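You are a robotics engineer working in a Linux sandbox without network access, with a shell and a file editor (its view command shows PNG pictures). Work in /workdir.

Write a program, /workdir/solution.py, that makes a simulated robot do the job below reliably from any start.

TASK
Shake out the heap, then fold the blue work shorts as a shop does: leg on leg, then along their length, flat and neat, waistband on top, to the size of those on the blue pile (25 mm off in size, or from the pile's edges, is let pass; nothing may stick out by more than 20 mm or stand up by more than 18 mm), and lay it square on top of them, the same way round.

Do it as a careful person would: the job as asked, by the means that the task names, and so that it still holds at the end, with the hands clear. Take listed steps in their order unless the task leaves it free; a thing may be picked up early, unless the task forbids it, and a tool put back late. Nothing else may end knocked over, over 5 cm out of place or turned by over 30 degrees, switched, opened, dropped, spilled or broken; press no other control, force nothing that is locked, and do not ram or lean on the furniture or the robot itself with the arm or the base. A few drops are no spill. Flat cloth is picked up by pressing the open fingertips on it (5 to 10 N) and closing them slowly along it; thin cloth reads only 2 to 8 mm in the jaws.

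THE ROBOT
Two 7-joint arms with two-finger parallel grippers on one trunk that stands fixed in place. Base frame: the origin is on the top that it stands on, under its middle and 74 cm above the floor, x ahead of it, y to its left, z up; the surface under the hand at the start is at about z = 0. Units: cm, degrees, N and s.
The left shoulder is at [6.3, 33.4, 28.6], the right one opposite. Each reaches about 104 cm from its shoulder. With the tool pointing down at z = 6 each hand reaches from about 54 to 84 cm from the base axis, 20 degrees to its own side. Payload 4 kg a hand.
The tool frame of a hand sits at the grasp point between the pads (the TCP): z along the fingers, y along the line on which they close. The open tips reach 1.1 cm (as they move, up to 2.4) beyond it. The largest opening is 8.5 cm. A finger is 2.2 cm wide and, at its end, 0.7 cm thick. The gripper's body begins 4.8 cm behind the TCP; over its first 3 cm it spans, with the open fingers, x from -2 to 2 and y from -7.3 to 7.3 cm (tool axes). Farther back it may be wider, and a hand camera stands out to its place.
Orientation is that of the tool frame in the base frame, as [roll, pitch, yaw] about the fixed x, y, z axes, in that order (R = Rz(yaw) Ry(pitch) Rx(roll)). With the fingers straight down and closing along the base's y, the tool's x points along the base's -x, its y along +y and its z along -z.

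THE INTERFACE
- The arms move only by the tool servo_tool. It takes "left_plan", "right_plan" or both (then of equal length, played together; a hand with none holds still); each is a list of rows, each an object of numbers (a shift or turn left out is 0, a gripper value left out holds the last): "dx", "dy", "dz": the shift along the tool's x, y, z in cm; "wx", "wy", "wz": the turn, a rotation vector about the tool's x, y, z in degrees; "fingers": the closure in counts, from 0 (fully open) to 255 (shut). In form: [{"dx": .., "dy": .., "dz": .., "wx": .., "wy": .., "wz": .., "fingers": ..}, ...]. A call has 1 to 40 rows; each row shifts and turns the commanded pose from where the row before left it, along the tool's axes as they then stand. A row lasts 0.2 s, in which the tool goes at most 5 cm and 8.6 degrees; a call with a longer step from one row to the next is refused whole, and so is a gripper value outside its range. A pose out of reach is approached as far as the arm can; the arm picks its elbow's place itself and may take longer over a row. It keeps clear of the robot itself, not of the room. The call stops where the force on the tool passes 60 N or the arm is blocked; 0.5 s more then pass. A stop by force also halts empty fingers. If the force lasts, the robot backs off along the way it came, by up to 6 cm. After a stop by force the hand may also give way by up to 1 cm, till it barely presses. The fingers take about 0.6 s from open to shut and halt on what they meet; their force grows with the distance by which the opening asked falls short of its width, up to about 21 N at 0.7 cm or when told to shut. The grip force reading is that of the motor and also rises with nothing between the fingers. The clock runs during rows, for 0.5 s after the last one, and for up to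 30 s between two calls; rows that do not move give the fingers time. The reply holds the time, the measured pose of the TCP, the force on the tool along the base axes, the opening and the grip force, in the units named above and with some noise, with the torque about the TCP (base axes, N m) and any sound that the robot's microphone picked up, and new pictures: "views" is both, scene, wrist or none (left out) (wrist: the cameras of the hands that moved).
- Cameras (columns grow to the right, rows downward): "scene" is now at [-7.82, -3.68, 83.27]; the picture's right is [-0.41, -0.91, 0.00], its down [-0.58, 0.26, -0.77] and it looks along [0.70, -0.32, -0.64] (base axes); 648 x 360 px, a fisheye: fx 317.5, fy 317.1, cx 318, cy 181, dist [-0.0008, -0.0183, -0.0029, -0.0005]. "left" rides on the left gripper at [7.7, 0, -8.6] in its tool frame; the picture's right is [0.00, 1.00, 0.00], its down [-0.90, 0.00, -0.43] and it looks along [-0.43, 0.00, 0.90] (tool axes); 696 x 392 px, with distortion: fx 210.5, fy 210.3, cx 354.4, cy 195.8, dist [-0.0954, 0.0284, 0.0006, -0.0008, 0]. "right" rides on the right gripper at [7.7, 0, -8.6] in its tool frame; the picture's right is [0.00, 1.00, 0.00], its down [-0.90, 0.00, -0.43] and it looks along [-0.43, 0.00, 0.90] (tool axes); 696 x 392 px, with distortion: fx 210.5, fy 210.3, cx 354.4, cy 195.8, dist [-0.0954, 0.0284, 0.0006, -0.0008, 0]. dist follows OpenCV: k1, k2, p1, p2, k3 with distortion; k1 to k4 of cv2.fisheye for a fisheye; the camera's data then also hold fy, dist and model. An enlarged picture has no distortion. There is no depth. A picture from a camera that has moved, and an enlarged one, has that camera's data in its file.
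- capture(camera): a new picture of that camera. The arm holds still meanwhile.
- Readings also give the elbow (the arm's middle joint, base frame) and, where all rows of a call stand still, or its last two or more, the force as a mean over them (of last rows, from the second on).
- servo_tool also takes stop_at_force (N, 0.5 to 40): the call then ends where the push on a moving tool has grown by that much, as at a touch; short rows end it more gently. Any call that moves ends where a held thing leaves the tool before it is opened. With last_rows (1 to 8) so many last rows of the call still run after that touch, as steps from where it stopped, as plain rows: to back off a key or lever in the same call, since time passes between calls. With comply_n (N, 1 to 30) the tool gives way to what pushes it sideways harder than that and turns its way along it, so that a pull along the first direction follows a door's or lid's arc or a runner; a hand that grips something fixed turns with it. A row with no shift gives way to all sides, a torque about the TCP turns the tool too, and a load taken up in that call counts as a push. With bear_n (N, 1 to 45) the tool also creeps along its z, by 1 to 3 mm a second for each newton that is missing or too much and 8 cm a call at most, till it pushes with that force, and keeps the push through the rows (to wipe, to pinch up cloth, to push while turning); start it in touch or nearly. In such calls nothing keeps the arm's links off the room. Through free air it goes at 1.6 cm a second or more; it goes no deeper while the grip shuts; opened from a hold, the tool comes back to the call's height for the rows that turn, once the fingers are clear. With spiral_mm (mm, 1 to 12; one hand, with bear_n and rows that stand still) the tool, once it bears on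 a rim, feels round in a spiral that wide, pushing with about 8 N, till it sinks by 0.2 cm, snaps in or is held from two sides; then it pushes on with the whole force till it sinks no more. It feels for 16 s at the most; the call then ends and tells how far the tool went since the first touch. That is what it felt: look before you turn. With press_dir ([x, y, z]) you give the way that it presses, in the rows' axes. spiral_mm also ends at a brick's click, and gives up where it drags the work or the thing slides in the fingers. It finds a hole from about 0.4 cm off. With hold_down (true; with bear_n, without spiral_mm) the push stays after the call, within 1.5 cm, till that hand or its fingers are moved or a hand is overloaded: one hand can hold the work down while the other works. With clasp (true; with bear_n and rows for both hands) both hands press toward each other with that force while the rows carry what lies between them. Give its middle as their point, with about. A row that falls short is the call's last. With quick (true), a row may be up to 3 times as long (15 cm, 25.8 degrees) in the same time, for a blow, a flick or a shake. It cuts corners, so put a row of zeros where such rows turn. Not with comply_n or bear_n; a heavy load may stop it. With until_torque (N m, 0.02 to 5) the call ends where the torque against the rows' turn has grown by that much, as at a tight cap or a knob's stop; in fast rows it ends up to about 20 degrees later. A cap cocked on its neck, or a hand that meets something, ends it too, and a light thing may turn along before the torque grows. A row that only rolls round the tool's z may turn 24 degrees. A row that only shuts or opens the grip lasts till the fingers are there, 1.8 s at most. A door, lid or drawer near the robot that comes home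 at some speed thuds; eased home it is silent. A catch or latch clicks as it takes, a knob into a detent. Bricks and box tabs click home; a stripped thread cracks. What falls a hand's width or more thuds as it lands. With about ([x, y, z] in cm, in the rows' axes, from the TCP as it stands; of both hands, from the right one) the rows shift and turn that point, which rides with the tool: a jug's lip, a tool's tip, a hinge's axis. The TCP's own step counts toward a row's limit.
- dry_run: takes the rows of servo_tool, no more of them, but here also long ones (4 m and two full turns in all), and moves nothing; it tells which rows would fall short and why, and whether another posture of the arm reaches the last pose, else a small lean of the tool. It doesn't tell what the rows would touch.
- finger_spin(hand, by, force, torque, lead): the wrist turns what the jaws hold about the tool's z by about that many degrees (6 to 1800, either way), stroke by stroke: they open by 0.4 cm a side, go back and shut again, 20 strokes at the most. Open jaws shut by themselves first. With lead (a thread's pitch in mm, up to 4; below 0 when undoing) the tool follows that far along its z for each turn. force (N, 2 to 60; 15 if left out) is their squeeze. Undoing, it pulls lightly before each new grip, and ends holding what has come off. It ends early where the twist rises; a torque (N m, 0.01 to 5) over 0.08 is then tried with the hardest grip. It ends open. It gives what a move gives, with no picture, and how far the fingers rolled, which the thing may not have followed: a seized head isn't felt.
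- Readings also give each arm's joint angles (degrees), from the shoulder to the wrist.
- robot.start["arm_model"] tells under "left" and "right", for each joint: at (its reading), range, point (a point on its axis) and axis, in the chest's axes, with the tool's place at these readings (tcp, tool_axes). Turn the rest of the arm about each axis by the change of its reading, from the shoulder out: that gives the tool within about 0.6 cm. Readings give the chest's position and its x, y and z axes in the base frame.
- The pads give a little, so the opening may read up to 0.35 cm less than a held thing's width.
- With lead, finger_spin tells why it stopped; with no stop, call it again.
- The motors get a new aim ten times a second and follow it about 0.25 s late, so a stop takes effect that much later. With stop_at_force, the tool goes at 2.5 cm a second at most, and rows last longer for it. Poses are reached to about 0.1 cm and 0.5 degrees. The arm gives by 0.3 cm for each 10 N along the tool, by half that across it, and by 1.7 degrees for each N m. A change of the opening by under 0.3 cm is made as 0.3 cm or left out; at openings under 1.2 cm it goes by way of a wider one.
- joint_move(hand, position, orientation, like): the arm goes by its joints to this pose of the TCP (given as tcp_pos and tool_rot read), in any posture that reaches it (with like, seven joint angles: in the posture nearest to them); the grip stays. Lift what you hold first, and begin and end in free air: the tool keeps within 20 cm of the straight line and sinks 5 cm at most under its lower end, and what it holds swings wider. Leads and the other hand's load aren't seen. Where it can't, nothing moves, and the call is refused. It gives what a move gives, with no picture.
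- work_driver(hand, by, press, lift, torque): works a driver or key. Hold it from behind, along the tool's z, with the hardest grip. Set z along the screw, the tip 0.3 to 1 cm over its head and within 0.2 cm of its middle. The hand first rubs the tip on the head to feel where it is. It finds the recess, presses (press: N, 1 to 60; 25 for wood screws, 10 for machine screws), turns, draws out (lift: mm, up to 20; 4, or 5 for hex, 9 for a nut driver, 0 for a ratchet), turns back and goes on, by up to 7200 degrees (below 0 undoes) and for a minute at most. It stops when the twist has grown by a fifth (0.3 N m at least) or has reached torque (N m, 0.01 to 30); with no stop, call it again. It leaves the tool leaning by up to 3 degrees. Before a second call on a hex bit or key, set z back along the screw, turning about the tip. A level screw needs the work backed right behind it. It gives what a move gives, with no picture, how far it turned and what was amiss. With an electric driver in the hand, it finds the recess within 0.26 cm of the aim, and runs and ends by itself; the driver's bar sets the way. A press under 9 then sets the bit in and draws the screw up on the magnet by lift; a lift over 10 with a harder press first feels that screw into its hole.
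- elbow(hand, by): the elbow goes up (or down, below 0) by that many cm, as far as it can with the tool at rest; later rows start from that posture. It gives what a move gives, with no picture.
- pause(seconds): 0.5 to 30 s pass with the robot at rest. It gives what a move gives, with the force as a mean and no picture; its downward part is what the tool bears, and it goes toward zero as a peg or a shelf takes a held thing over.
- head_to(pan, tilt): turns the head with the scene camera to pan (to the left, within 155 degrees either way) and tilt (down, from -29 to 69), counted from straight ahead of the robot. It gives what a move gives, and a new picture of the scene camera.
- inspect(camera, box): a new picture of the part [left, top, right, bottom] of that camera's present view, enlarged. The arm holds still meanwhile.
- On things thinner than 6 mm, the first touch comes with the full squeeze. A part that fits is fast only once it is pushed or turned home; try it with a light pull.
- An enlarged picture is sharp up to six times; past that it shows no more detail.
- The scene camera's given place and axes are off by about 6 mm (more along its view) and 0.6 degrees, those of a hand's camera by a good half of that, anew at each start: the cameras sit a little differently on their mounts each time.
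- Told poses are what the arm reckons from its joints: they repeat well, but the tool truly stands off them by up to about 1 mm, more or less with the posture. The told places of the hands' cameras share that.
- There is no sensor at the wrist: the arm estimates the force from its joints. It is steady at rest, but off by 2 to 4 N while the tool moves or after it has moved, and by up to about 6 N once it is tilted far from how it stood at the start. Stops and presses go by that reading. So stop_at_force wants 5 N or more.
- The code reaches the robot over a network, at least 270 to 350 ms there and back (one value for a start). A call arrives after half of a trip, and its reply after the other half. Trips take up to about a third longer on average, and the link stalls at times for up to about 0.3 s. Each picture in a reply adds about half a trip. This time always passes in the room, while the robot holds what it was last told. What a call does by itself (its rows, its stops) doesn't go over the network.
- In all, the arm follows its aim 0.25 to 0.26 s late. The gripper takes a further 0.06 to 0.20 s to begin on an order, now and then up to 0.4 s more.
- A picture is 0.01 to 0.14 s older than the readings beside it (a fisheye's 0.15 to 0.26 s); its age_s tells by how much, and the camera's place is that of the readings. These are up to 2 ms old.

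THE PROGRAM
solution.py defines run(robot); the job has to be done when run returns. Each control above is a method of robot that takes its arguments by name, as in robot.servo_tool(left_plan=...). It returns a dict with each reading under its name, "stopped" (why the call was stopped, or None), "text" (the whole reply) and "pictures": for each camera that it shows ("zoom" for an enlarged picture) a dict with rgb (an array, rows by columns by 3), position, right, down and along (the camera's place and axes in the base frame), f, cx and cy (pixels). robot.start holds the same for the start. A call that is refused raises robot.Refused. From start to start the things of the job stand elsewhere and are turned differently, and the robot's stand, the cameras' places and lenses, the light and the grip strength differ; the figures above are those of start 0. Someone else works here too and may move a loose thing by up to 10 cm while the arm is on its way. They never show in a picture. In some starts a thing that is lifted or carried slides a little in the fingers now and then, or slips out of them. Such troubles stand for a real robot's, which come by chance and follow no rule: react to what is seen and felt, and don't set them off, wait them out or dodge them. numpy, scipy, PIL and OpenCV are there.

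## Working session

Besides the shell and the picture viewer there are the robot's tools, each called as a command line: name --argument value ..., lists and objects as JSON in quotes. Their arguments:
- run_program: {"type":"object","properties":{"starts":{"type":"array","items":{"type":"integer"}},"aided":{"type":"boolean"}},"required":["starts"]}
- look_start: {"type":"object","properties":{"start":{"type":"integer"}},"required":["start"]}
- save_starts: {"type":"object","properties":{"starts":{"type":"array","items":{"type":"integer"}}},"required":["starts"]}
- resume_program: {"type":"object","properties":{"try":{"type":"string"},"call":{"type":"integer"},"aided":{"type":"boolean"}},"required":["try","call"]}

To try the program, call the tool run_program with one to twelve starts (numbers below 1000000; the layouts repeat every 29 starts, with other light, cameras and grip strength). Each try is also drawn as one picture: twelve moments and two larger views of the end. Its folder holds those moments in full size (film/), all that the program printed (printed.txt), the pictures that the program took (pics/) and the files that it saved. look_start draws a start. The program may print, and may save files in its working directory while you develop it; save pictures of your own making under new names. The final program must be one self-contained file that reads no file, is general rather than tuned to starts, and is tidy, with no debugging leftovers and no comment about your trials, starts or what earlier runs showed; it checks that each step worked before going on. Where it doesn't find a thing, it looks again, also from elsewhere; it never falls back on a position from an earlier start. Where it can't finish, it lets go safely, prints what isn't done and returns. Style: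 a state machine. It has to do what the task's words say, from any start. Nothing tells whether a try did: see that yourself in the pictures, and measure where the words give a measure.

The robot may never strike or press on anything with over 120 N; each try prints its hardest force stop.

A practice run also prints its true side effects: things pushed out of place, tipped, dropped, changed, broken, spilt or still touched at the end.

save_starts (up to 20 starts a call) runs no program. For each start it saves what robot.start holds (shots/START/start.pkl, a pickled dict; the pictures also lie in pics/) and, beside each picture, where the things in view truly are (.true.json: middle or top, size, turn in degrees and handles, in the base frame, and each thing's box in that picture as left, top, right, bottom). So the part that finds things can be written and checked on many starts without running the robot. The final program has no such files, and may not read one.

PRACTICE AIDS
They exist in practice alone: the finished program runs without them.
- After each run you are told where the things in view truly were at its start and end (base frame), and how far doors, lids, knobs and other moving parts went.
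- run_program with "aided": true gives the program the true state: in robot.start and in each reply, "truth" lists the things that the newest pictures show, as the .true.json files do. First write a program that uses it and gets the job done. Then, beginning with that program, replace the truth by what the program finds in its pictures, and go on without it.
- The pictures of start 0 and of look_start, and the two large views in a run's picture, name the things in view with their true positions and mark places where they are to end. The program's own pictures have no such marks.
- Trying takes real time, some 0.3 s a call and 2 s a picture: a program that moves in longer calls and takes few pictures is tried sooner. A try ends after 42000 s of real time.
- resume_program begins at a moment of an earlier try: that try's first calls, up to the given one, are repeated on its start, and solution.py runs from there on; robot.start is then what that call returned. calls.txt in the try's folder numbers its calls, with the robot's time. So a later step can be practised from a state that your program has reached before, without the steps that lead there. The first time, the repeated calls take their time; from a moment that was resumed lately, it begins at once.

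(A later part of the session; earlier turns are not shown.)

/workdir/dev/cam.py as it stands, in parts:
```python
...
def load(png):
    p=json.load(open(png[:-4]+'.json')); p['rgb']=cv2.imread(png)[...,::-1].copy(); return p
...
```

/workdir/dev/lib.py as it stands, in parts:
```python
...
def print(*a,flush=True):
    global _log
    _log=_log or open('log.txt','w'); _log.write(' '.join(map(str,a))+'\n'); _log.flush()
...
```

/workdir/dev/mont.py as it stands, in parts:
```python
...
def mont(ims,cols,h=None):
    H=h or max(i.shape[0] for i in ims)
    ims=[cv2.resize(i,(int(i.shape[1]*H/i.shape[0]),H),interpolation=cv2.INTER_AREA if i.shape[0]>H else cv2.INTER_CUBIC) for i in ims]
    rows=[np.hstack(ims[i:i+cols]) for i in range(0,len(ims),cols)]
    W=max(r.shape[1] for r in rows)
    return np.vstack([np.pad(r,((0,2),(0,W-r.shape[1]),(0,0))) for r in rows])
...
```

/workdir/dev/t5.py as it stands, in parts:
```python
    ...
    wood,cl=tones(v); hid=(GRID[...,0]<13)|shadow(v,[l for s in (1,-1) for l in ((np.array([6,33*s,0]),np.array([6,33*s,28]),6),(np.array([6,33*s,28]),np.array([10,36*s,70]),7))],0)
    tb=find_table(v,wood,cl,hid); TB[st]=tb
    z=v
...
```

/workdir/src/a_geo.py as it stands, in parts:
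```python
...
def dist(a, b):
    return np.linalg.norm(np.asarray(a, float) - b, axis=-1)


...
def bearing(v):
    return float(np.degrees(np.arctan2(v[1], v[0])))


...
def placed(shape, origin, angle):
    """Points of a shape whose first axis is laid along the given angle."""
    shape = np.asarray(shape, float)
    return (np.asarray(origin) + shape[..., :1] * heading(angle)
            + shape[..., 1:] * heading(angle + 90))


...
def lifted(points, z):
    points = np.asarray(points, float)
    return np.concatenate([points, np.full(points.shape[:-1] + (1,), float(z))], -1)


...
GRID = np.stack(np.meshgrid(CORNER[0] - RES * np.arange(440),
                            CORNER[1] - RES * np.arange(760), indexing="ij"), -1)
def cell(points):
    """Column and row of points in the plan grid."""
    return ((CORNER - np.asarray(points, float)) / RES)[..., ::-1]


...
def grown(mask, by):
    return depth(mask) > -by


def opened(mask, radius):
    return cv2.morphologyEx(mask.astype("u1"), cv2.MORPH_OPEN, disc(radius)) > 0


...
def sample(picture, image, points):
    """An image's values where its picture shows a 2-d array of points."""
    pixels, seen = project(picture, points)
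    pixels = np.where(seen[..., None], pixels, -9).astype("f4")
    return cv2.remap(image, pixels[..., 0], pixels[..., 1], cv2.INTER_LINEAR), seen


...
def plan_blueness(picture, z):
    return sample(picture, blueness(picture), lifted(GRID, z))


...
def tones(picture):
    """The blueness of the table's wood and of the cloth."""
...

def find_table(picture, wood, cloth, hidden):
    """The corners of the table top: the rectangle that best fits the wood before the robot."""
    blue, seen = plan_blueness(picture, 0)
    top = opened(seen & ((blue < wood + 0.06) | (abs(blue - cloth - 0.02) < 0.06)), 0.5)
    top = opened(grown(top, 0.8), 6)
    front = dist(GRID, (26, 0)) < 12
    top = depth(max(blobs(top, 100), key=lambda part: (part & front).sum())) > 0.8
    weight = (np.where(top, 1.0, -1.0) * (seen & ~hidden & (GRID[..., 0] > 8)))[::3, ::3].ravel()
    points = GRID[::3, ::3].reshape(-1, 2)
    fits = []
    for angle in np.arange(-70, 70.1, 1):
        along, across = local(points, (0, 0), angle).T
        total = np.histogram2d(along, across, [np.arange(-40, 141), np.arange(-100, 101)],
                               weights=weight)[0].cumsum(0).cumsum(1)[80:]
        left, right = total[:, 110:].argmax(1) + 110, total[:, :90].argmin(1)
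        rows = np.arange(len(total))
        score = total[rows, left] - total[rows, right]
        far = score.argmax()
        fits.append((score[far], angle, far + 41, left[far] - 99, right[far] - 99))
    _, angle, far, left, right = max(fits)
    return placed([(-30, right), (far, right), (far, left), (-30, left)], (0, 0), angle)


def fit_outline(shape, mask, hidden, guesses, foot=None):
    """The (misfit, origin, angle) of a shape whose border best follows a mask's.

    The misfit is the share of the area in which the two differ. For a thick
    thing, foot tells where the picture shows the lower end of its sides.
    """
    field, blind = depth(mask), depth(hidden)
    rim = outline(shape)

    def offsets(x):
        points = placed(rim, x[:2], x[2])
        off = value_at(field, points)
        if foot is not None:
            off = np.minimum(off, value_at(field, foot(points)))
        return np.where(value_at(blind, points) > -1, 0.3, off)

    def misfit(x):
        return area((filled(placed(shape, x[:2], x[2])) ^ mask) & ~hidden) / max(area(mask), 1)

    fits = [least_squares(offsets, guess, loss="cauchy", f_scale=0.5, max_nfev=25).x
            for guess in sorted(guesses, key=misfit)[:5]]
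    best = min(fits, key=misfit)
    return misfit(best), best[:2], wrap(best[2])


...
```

View /workdir/dev/m.png

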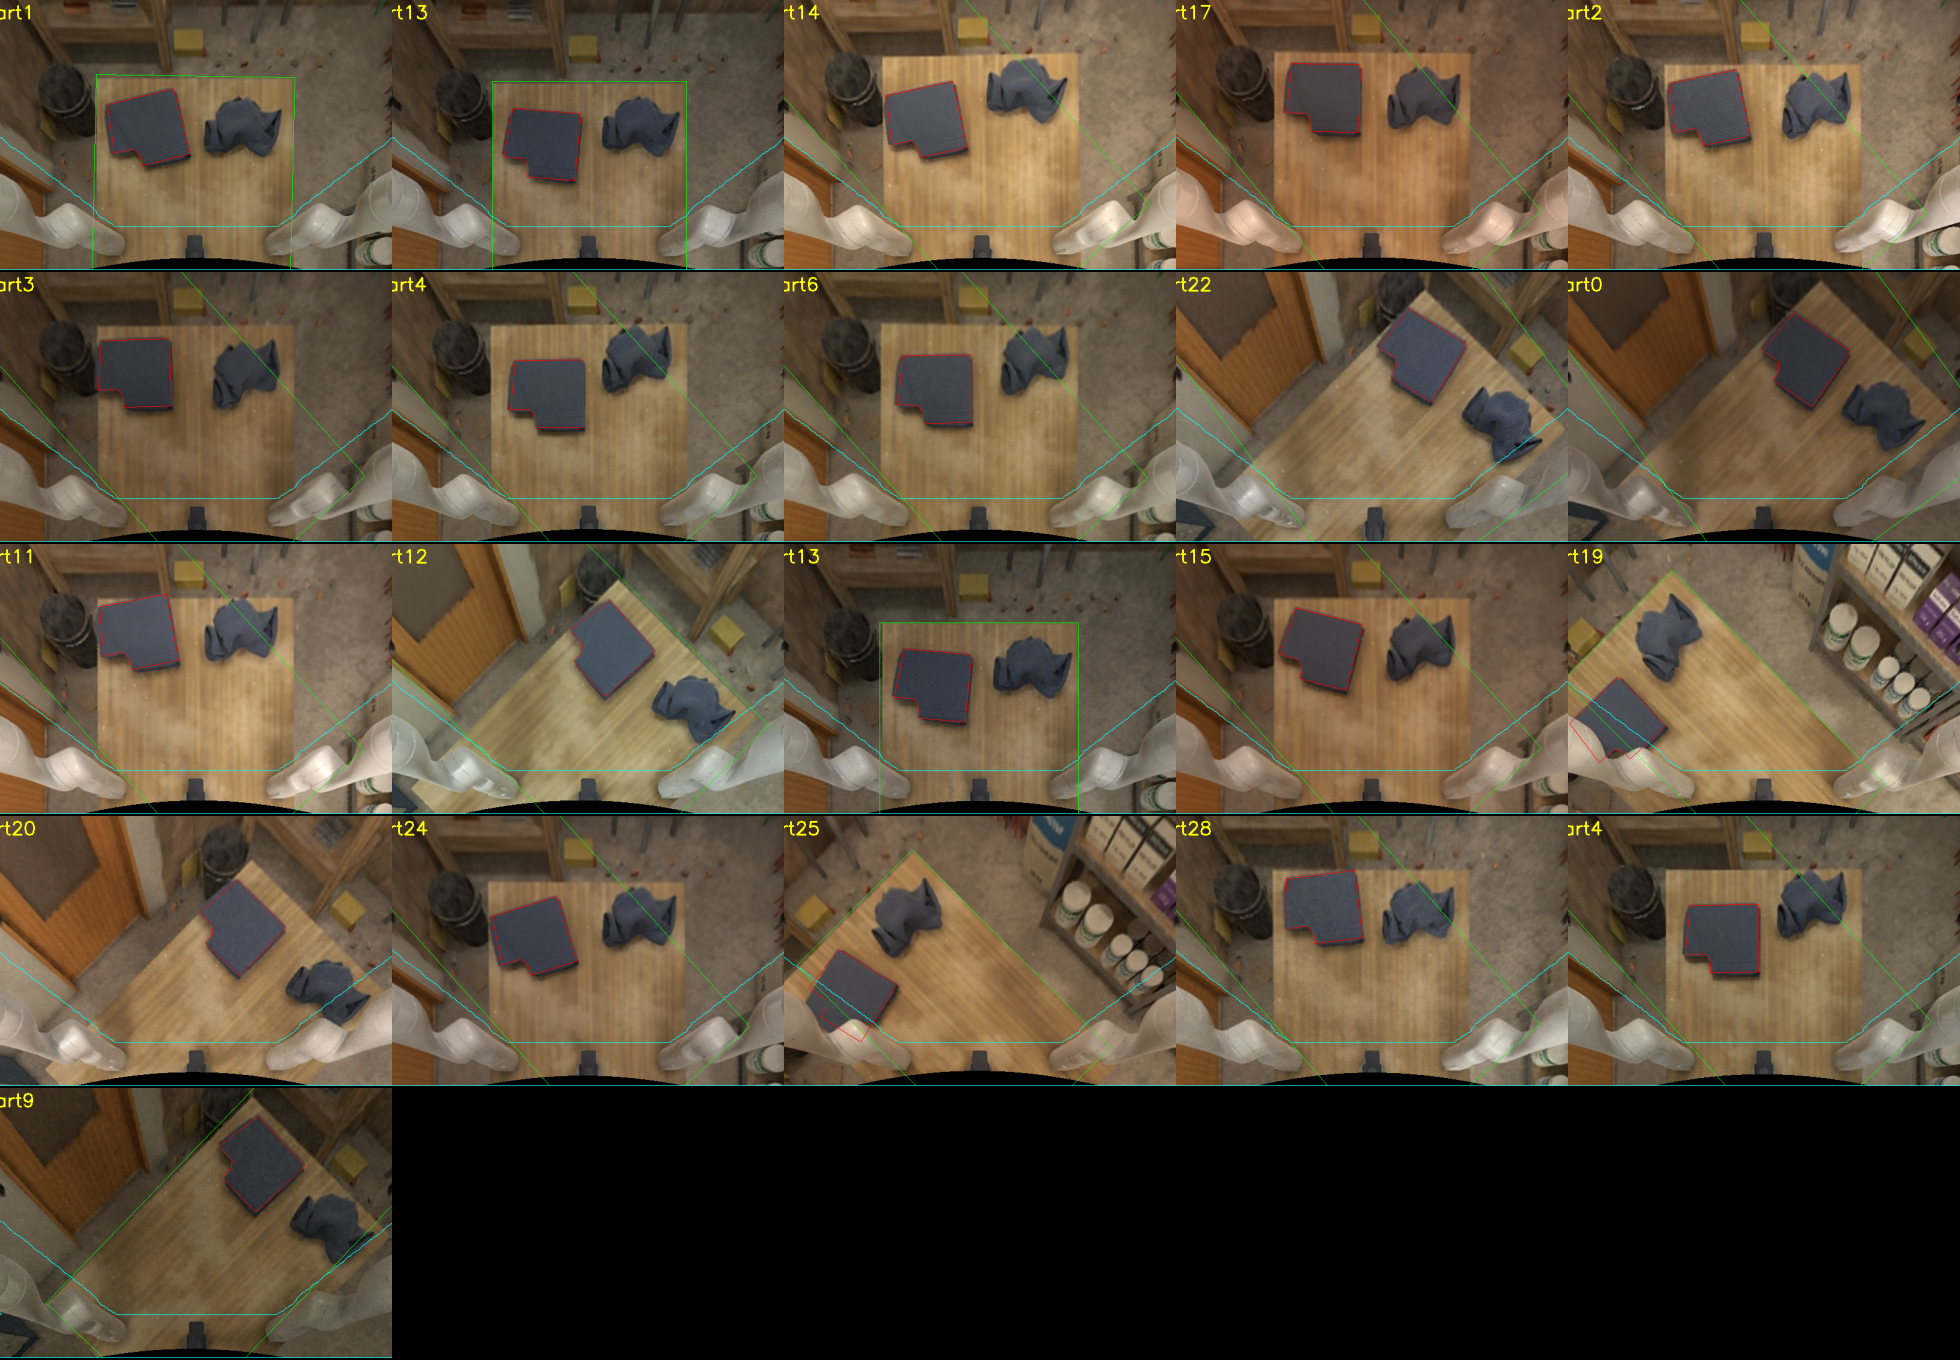

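```bash
cd /workdir; cat > dev/t6.py <<'E'
exec(open('/workdir/src/a_geo.py').read())
import sys,glob; sys.path.insert(0,'/workdir/dev'); import cam; from mont import mont
ims=[]
for d in ['012_start4','012_start0','012_start20','012_start19','008_start17','012_start12']:
    v=cam.load('runs/'+d+'/pics/005_scene.png'); wood,cloth=tones(v); blue,seen=plan_blueness(v,0)
    im=cv2.applyColorMap(np.clip((blue-wood+0.1)/0.4*255,0,255).astype('u1'),cv2.COLORMAP_JET)
    top = opened(seen & ((blue < wood + 0.06) | (abs(blue - cloth - 0.02) < 0.06)), 0.5)
    top = opened(grown(top, 0.8), 6); cv2.drawContours(im,cv2.findContours(top.astype('u1'),1,1)[0],-1,(0,0,0),2); ims.append(im)
cv2.imwrite('dev/m.png',mont(ims,3,350))
E
python3 dev/t6.py
```

```text
(no output)
```

View /workdir/dev/m.png

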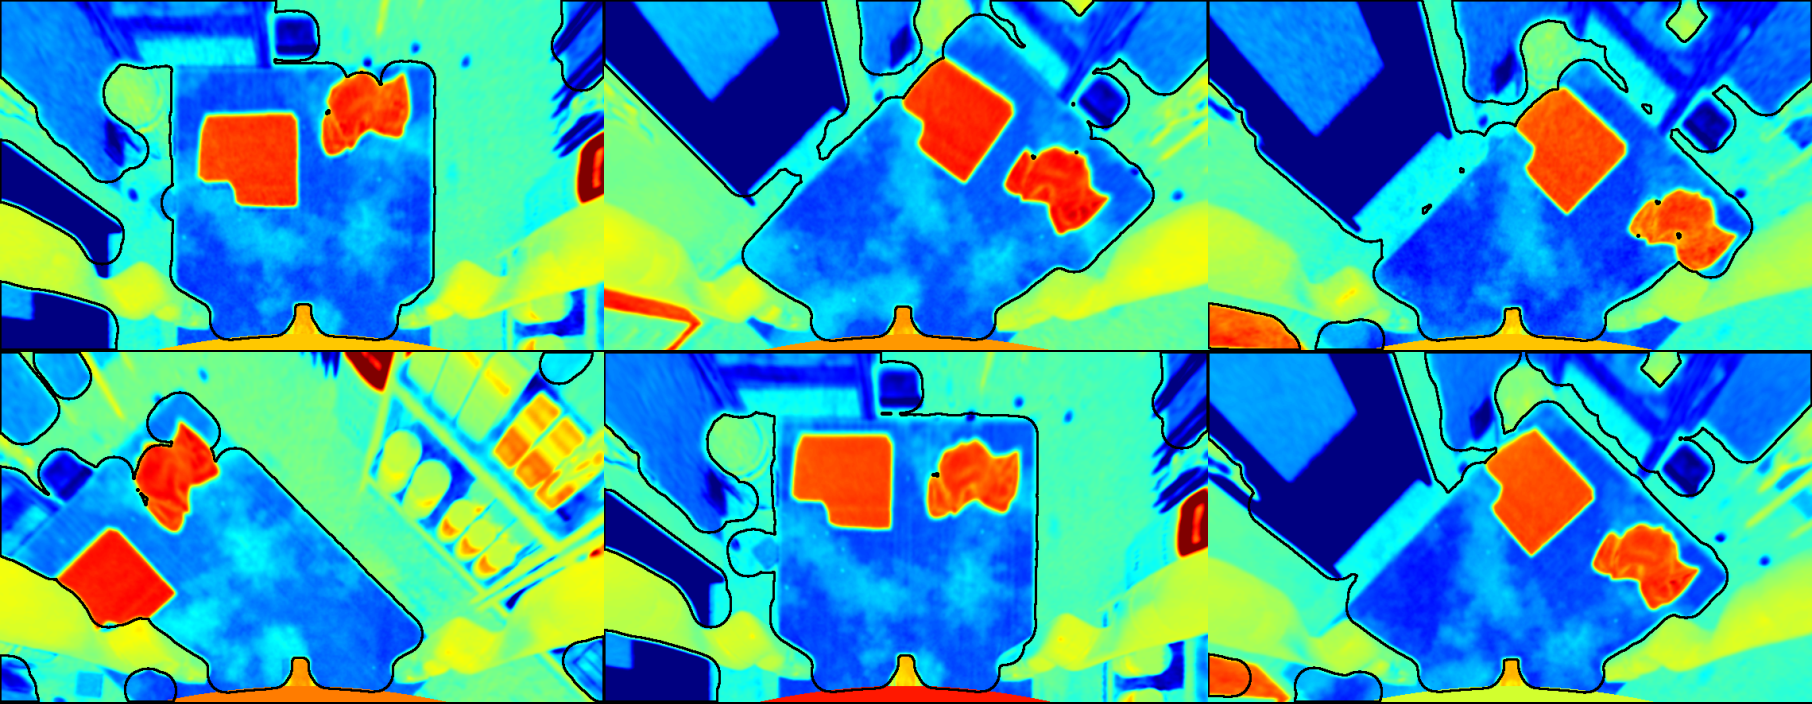

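```bash
cd /workdir; python3 - <<'E'
s=open('src/a_geo.py').read()
a=s.index('def find_table'); b=s.index('def fit_outline')
s=s[:a]+'''def find_table(picture, wood, hidden):
    """The corners of the table top: the rectangle best lined by steps from wood to dark."""
    blue, seen = plan_blueness(picture, 0)
    red = cv2.GaussianBlur(picture["rgb"][..., 0].astype("f4"), (0, 0), 0.7)
    light = sample(picture, np.log(red + 10), lifted(GRID, 0))[0]
    layers = np.dstack([light, blue, seen & ~hidden]).astype("f4")
    along, across = np.arange(-20, 115.0), np.arange(-95, 96.0)
    lattice = np.stack(np.meshgrid(along, across, indexing="ij"), -1)
    fits = []
    for angle in np.arange(-70, 70.1, 1):
        where = cell(placed(lattice, (0, 0), angle)).astype("f4")
        turned = cv2.remap(layers, where, None, cv2.INTER_LINEAR)

        def edge(way, axis):
            inner, outer = np.roll(turned, way, axis), np.roll(turned, -way, axis)
            step = np.clip((inner[..., 0] - outer[..., 0]) / 0.25, 0, 1)
            counts = (inner[..., 1] < wood + 0.06) & (np.roll(outer, -way, axis)[..., 1] < wood + 0.17)
            return (step * counts - 0.2) * inner[..., 2] * outer[..., 2]

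        lefts = np.where(across > 10, edge(1, 1).cumsum(0), -99)
        rights = np.where(across < -10, edge(-1, 1).cumsum(0), -99)
        fronts = edge(1, 0).cumsum(1)
        rows, left, right = np.arange(len(along)), lefts.argmax(1), rights.argmax(1)
        score = lefts[rows, left] + rights[rows, right] + fronts[rows, left] - fronts[rows, right]
        far = np.where(along > 45, score, -99).argmax()
        fits.append((score[far], angle, along[far], across[left[far]], across[right[far]]))
    _, angle, far, left, right = max(fits)
    return placed([(-20, right), (far, right), (far, left), (-20, left)], (0, 0), angle)


'''+s[b:]
open('src/a_geo.py','w').write(s)
s=open('dev/t5.py').read()
s=s.replace("find_table(v,wood,cl,hid); TB[st]=tb","find_table(v,wood,hid); TB[st]=tb; print('   ',round(bearing(tb[1]-tb[0])),dist(tb[1],tb[2]).round(),end=' ')")
open('dev/t5.py','w').write(s)
E
python3 dev/t5.py | cut -c1-16 | tr '\n' '|'
```

```text
    0 79.0 1 0 [|    0 78.0 13 0 |    1 80.0 14 0 |    0 80.0 17 0 |    0 80.0 2 0 [|    1 81.0 3 0 [|    0 80.0 4 0 [|    0 80.0 6 0 [|    46 100.0 22 |    46 104.0 0 4|    0 80.0 11 4 |    -44 150.0 12|    0 80.0 13 4 |    0 80.0 15 4 |    45 62.0 19 4|    -44 66.0 20 |    0 80.0 24 4 |    45 66.0 25 4|    -1 79.0 28 4|    0 80.0 4 4 [|    45 104.0 9 4|
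```

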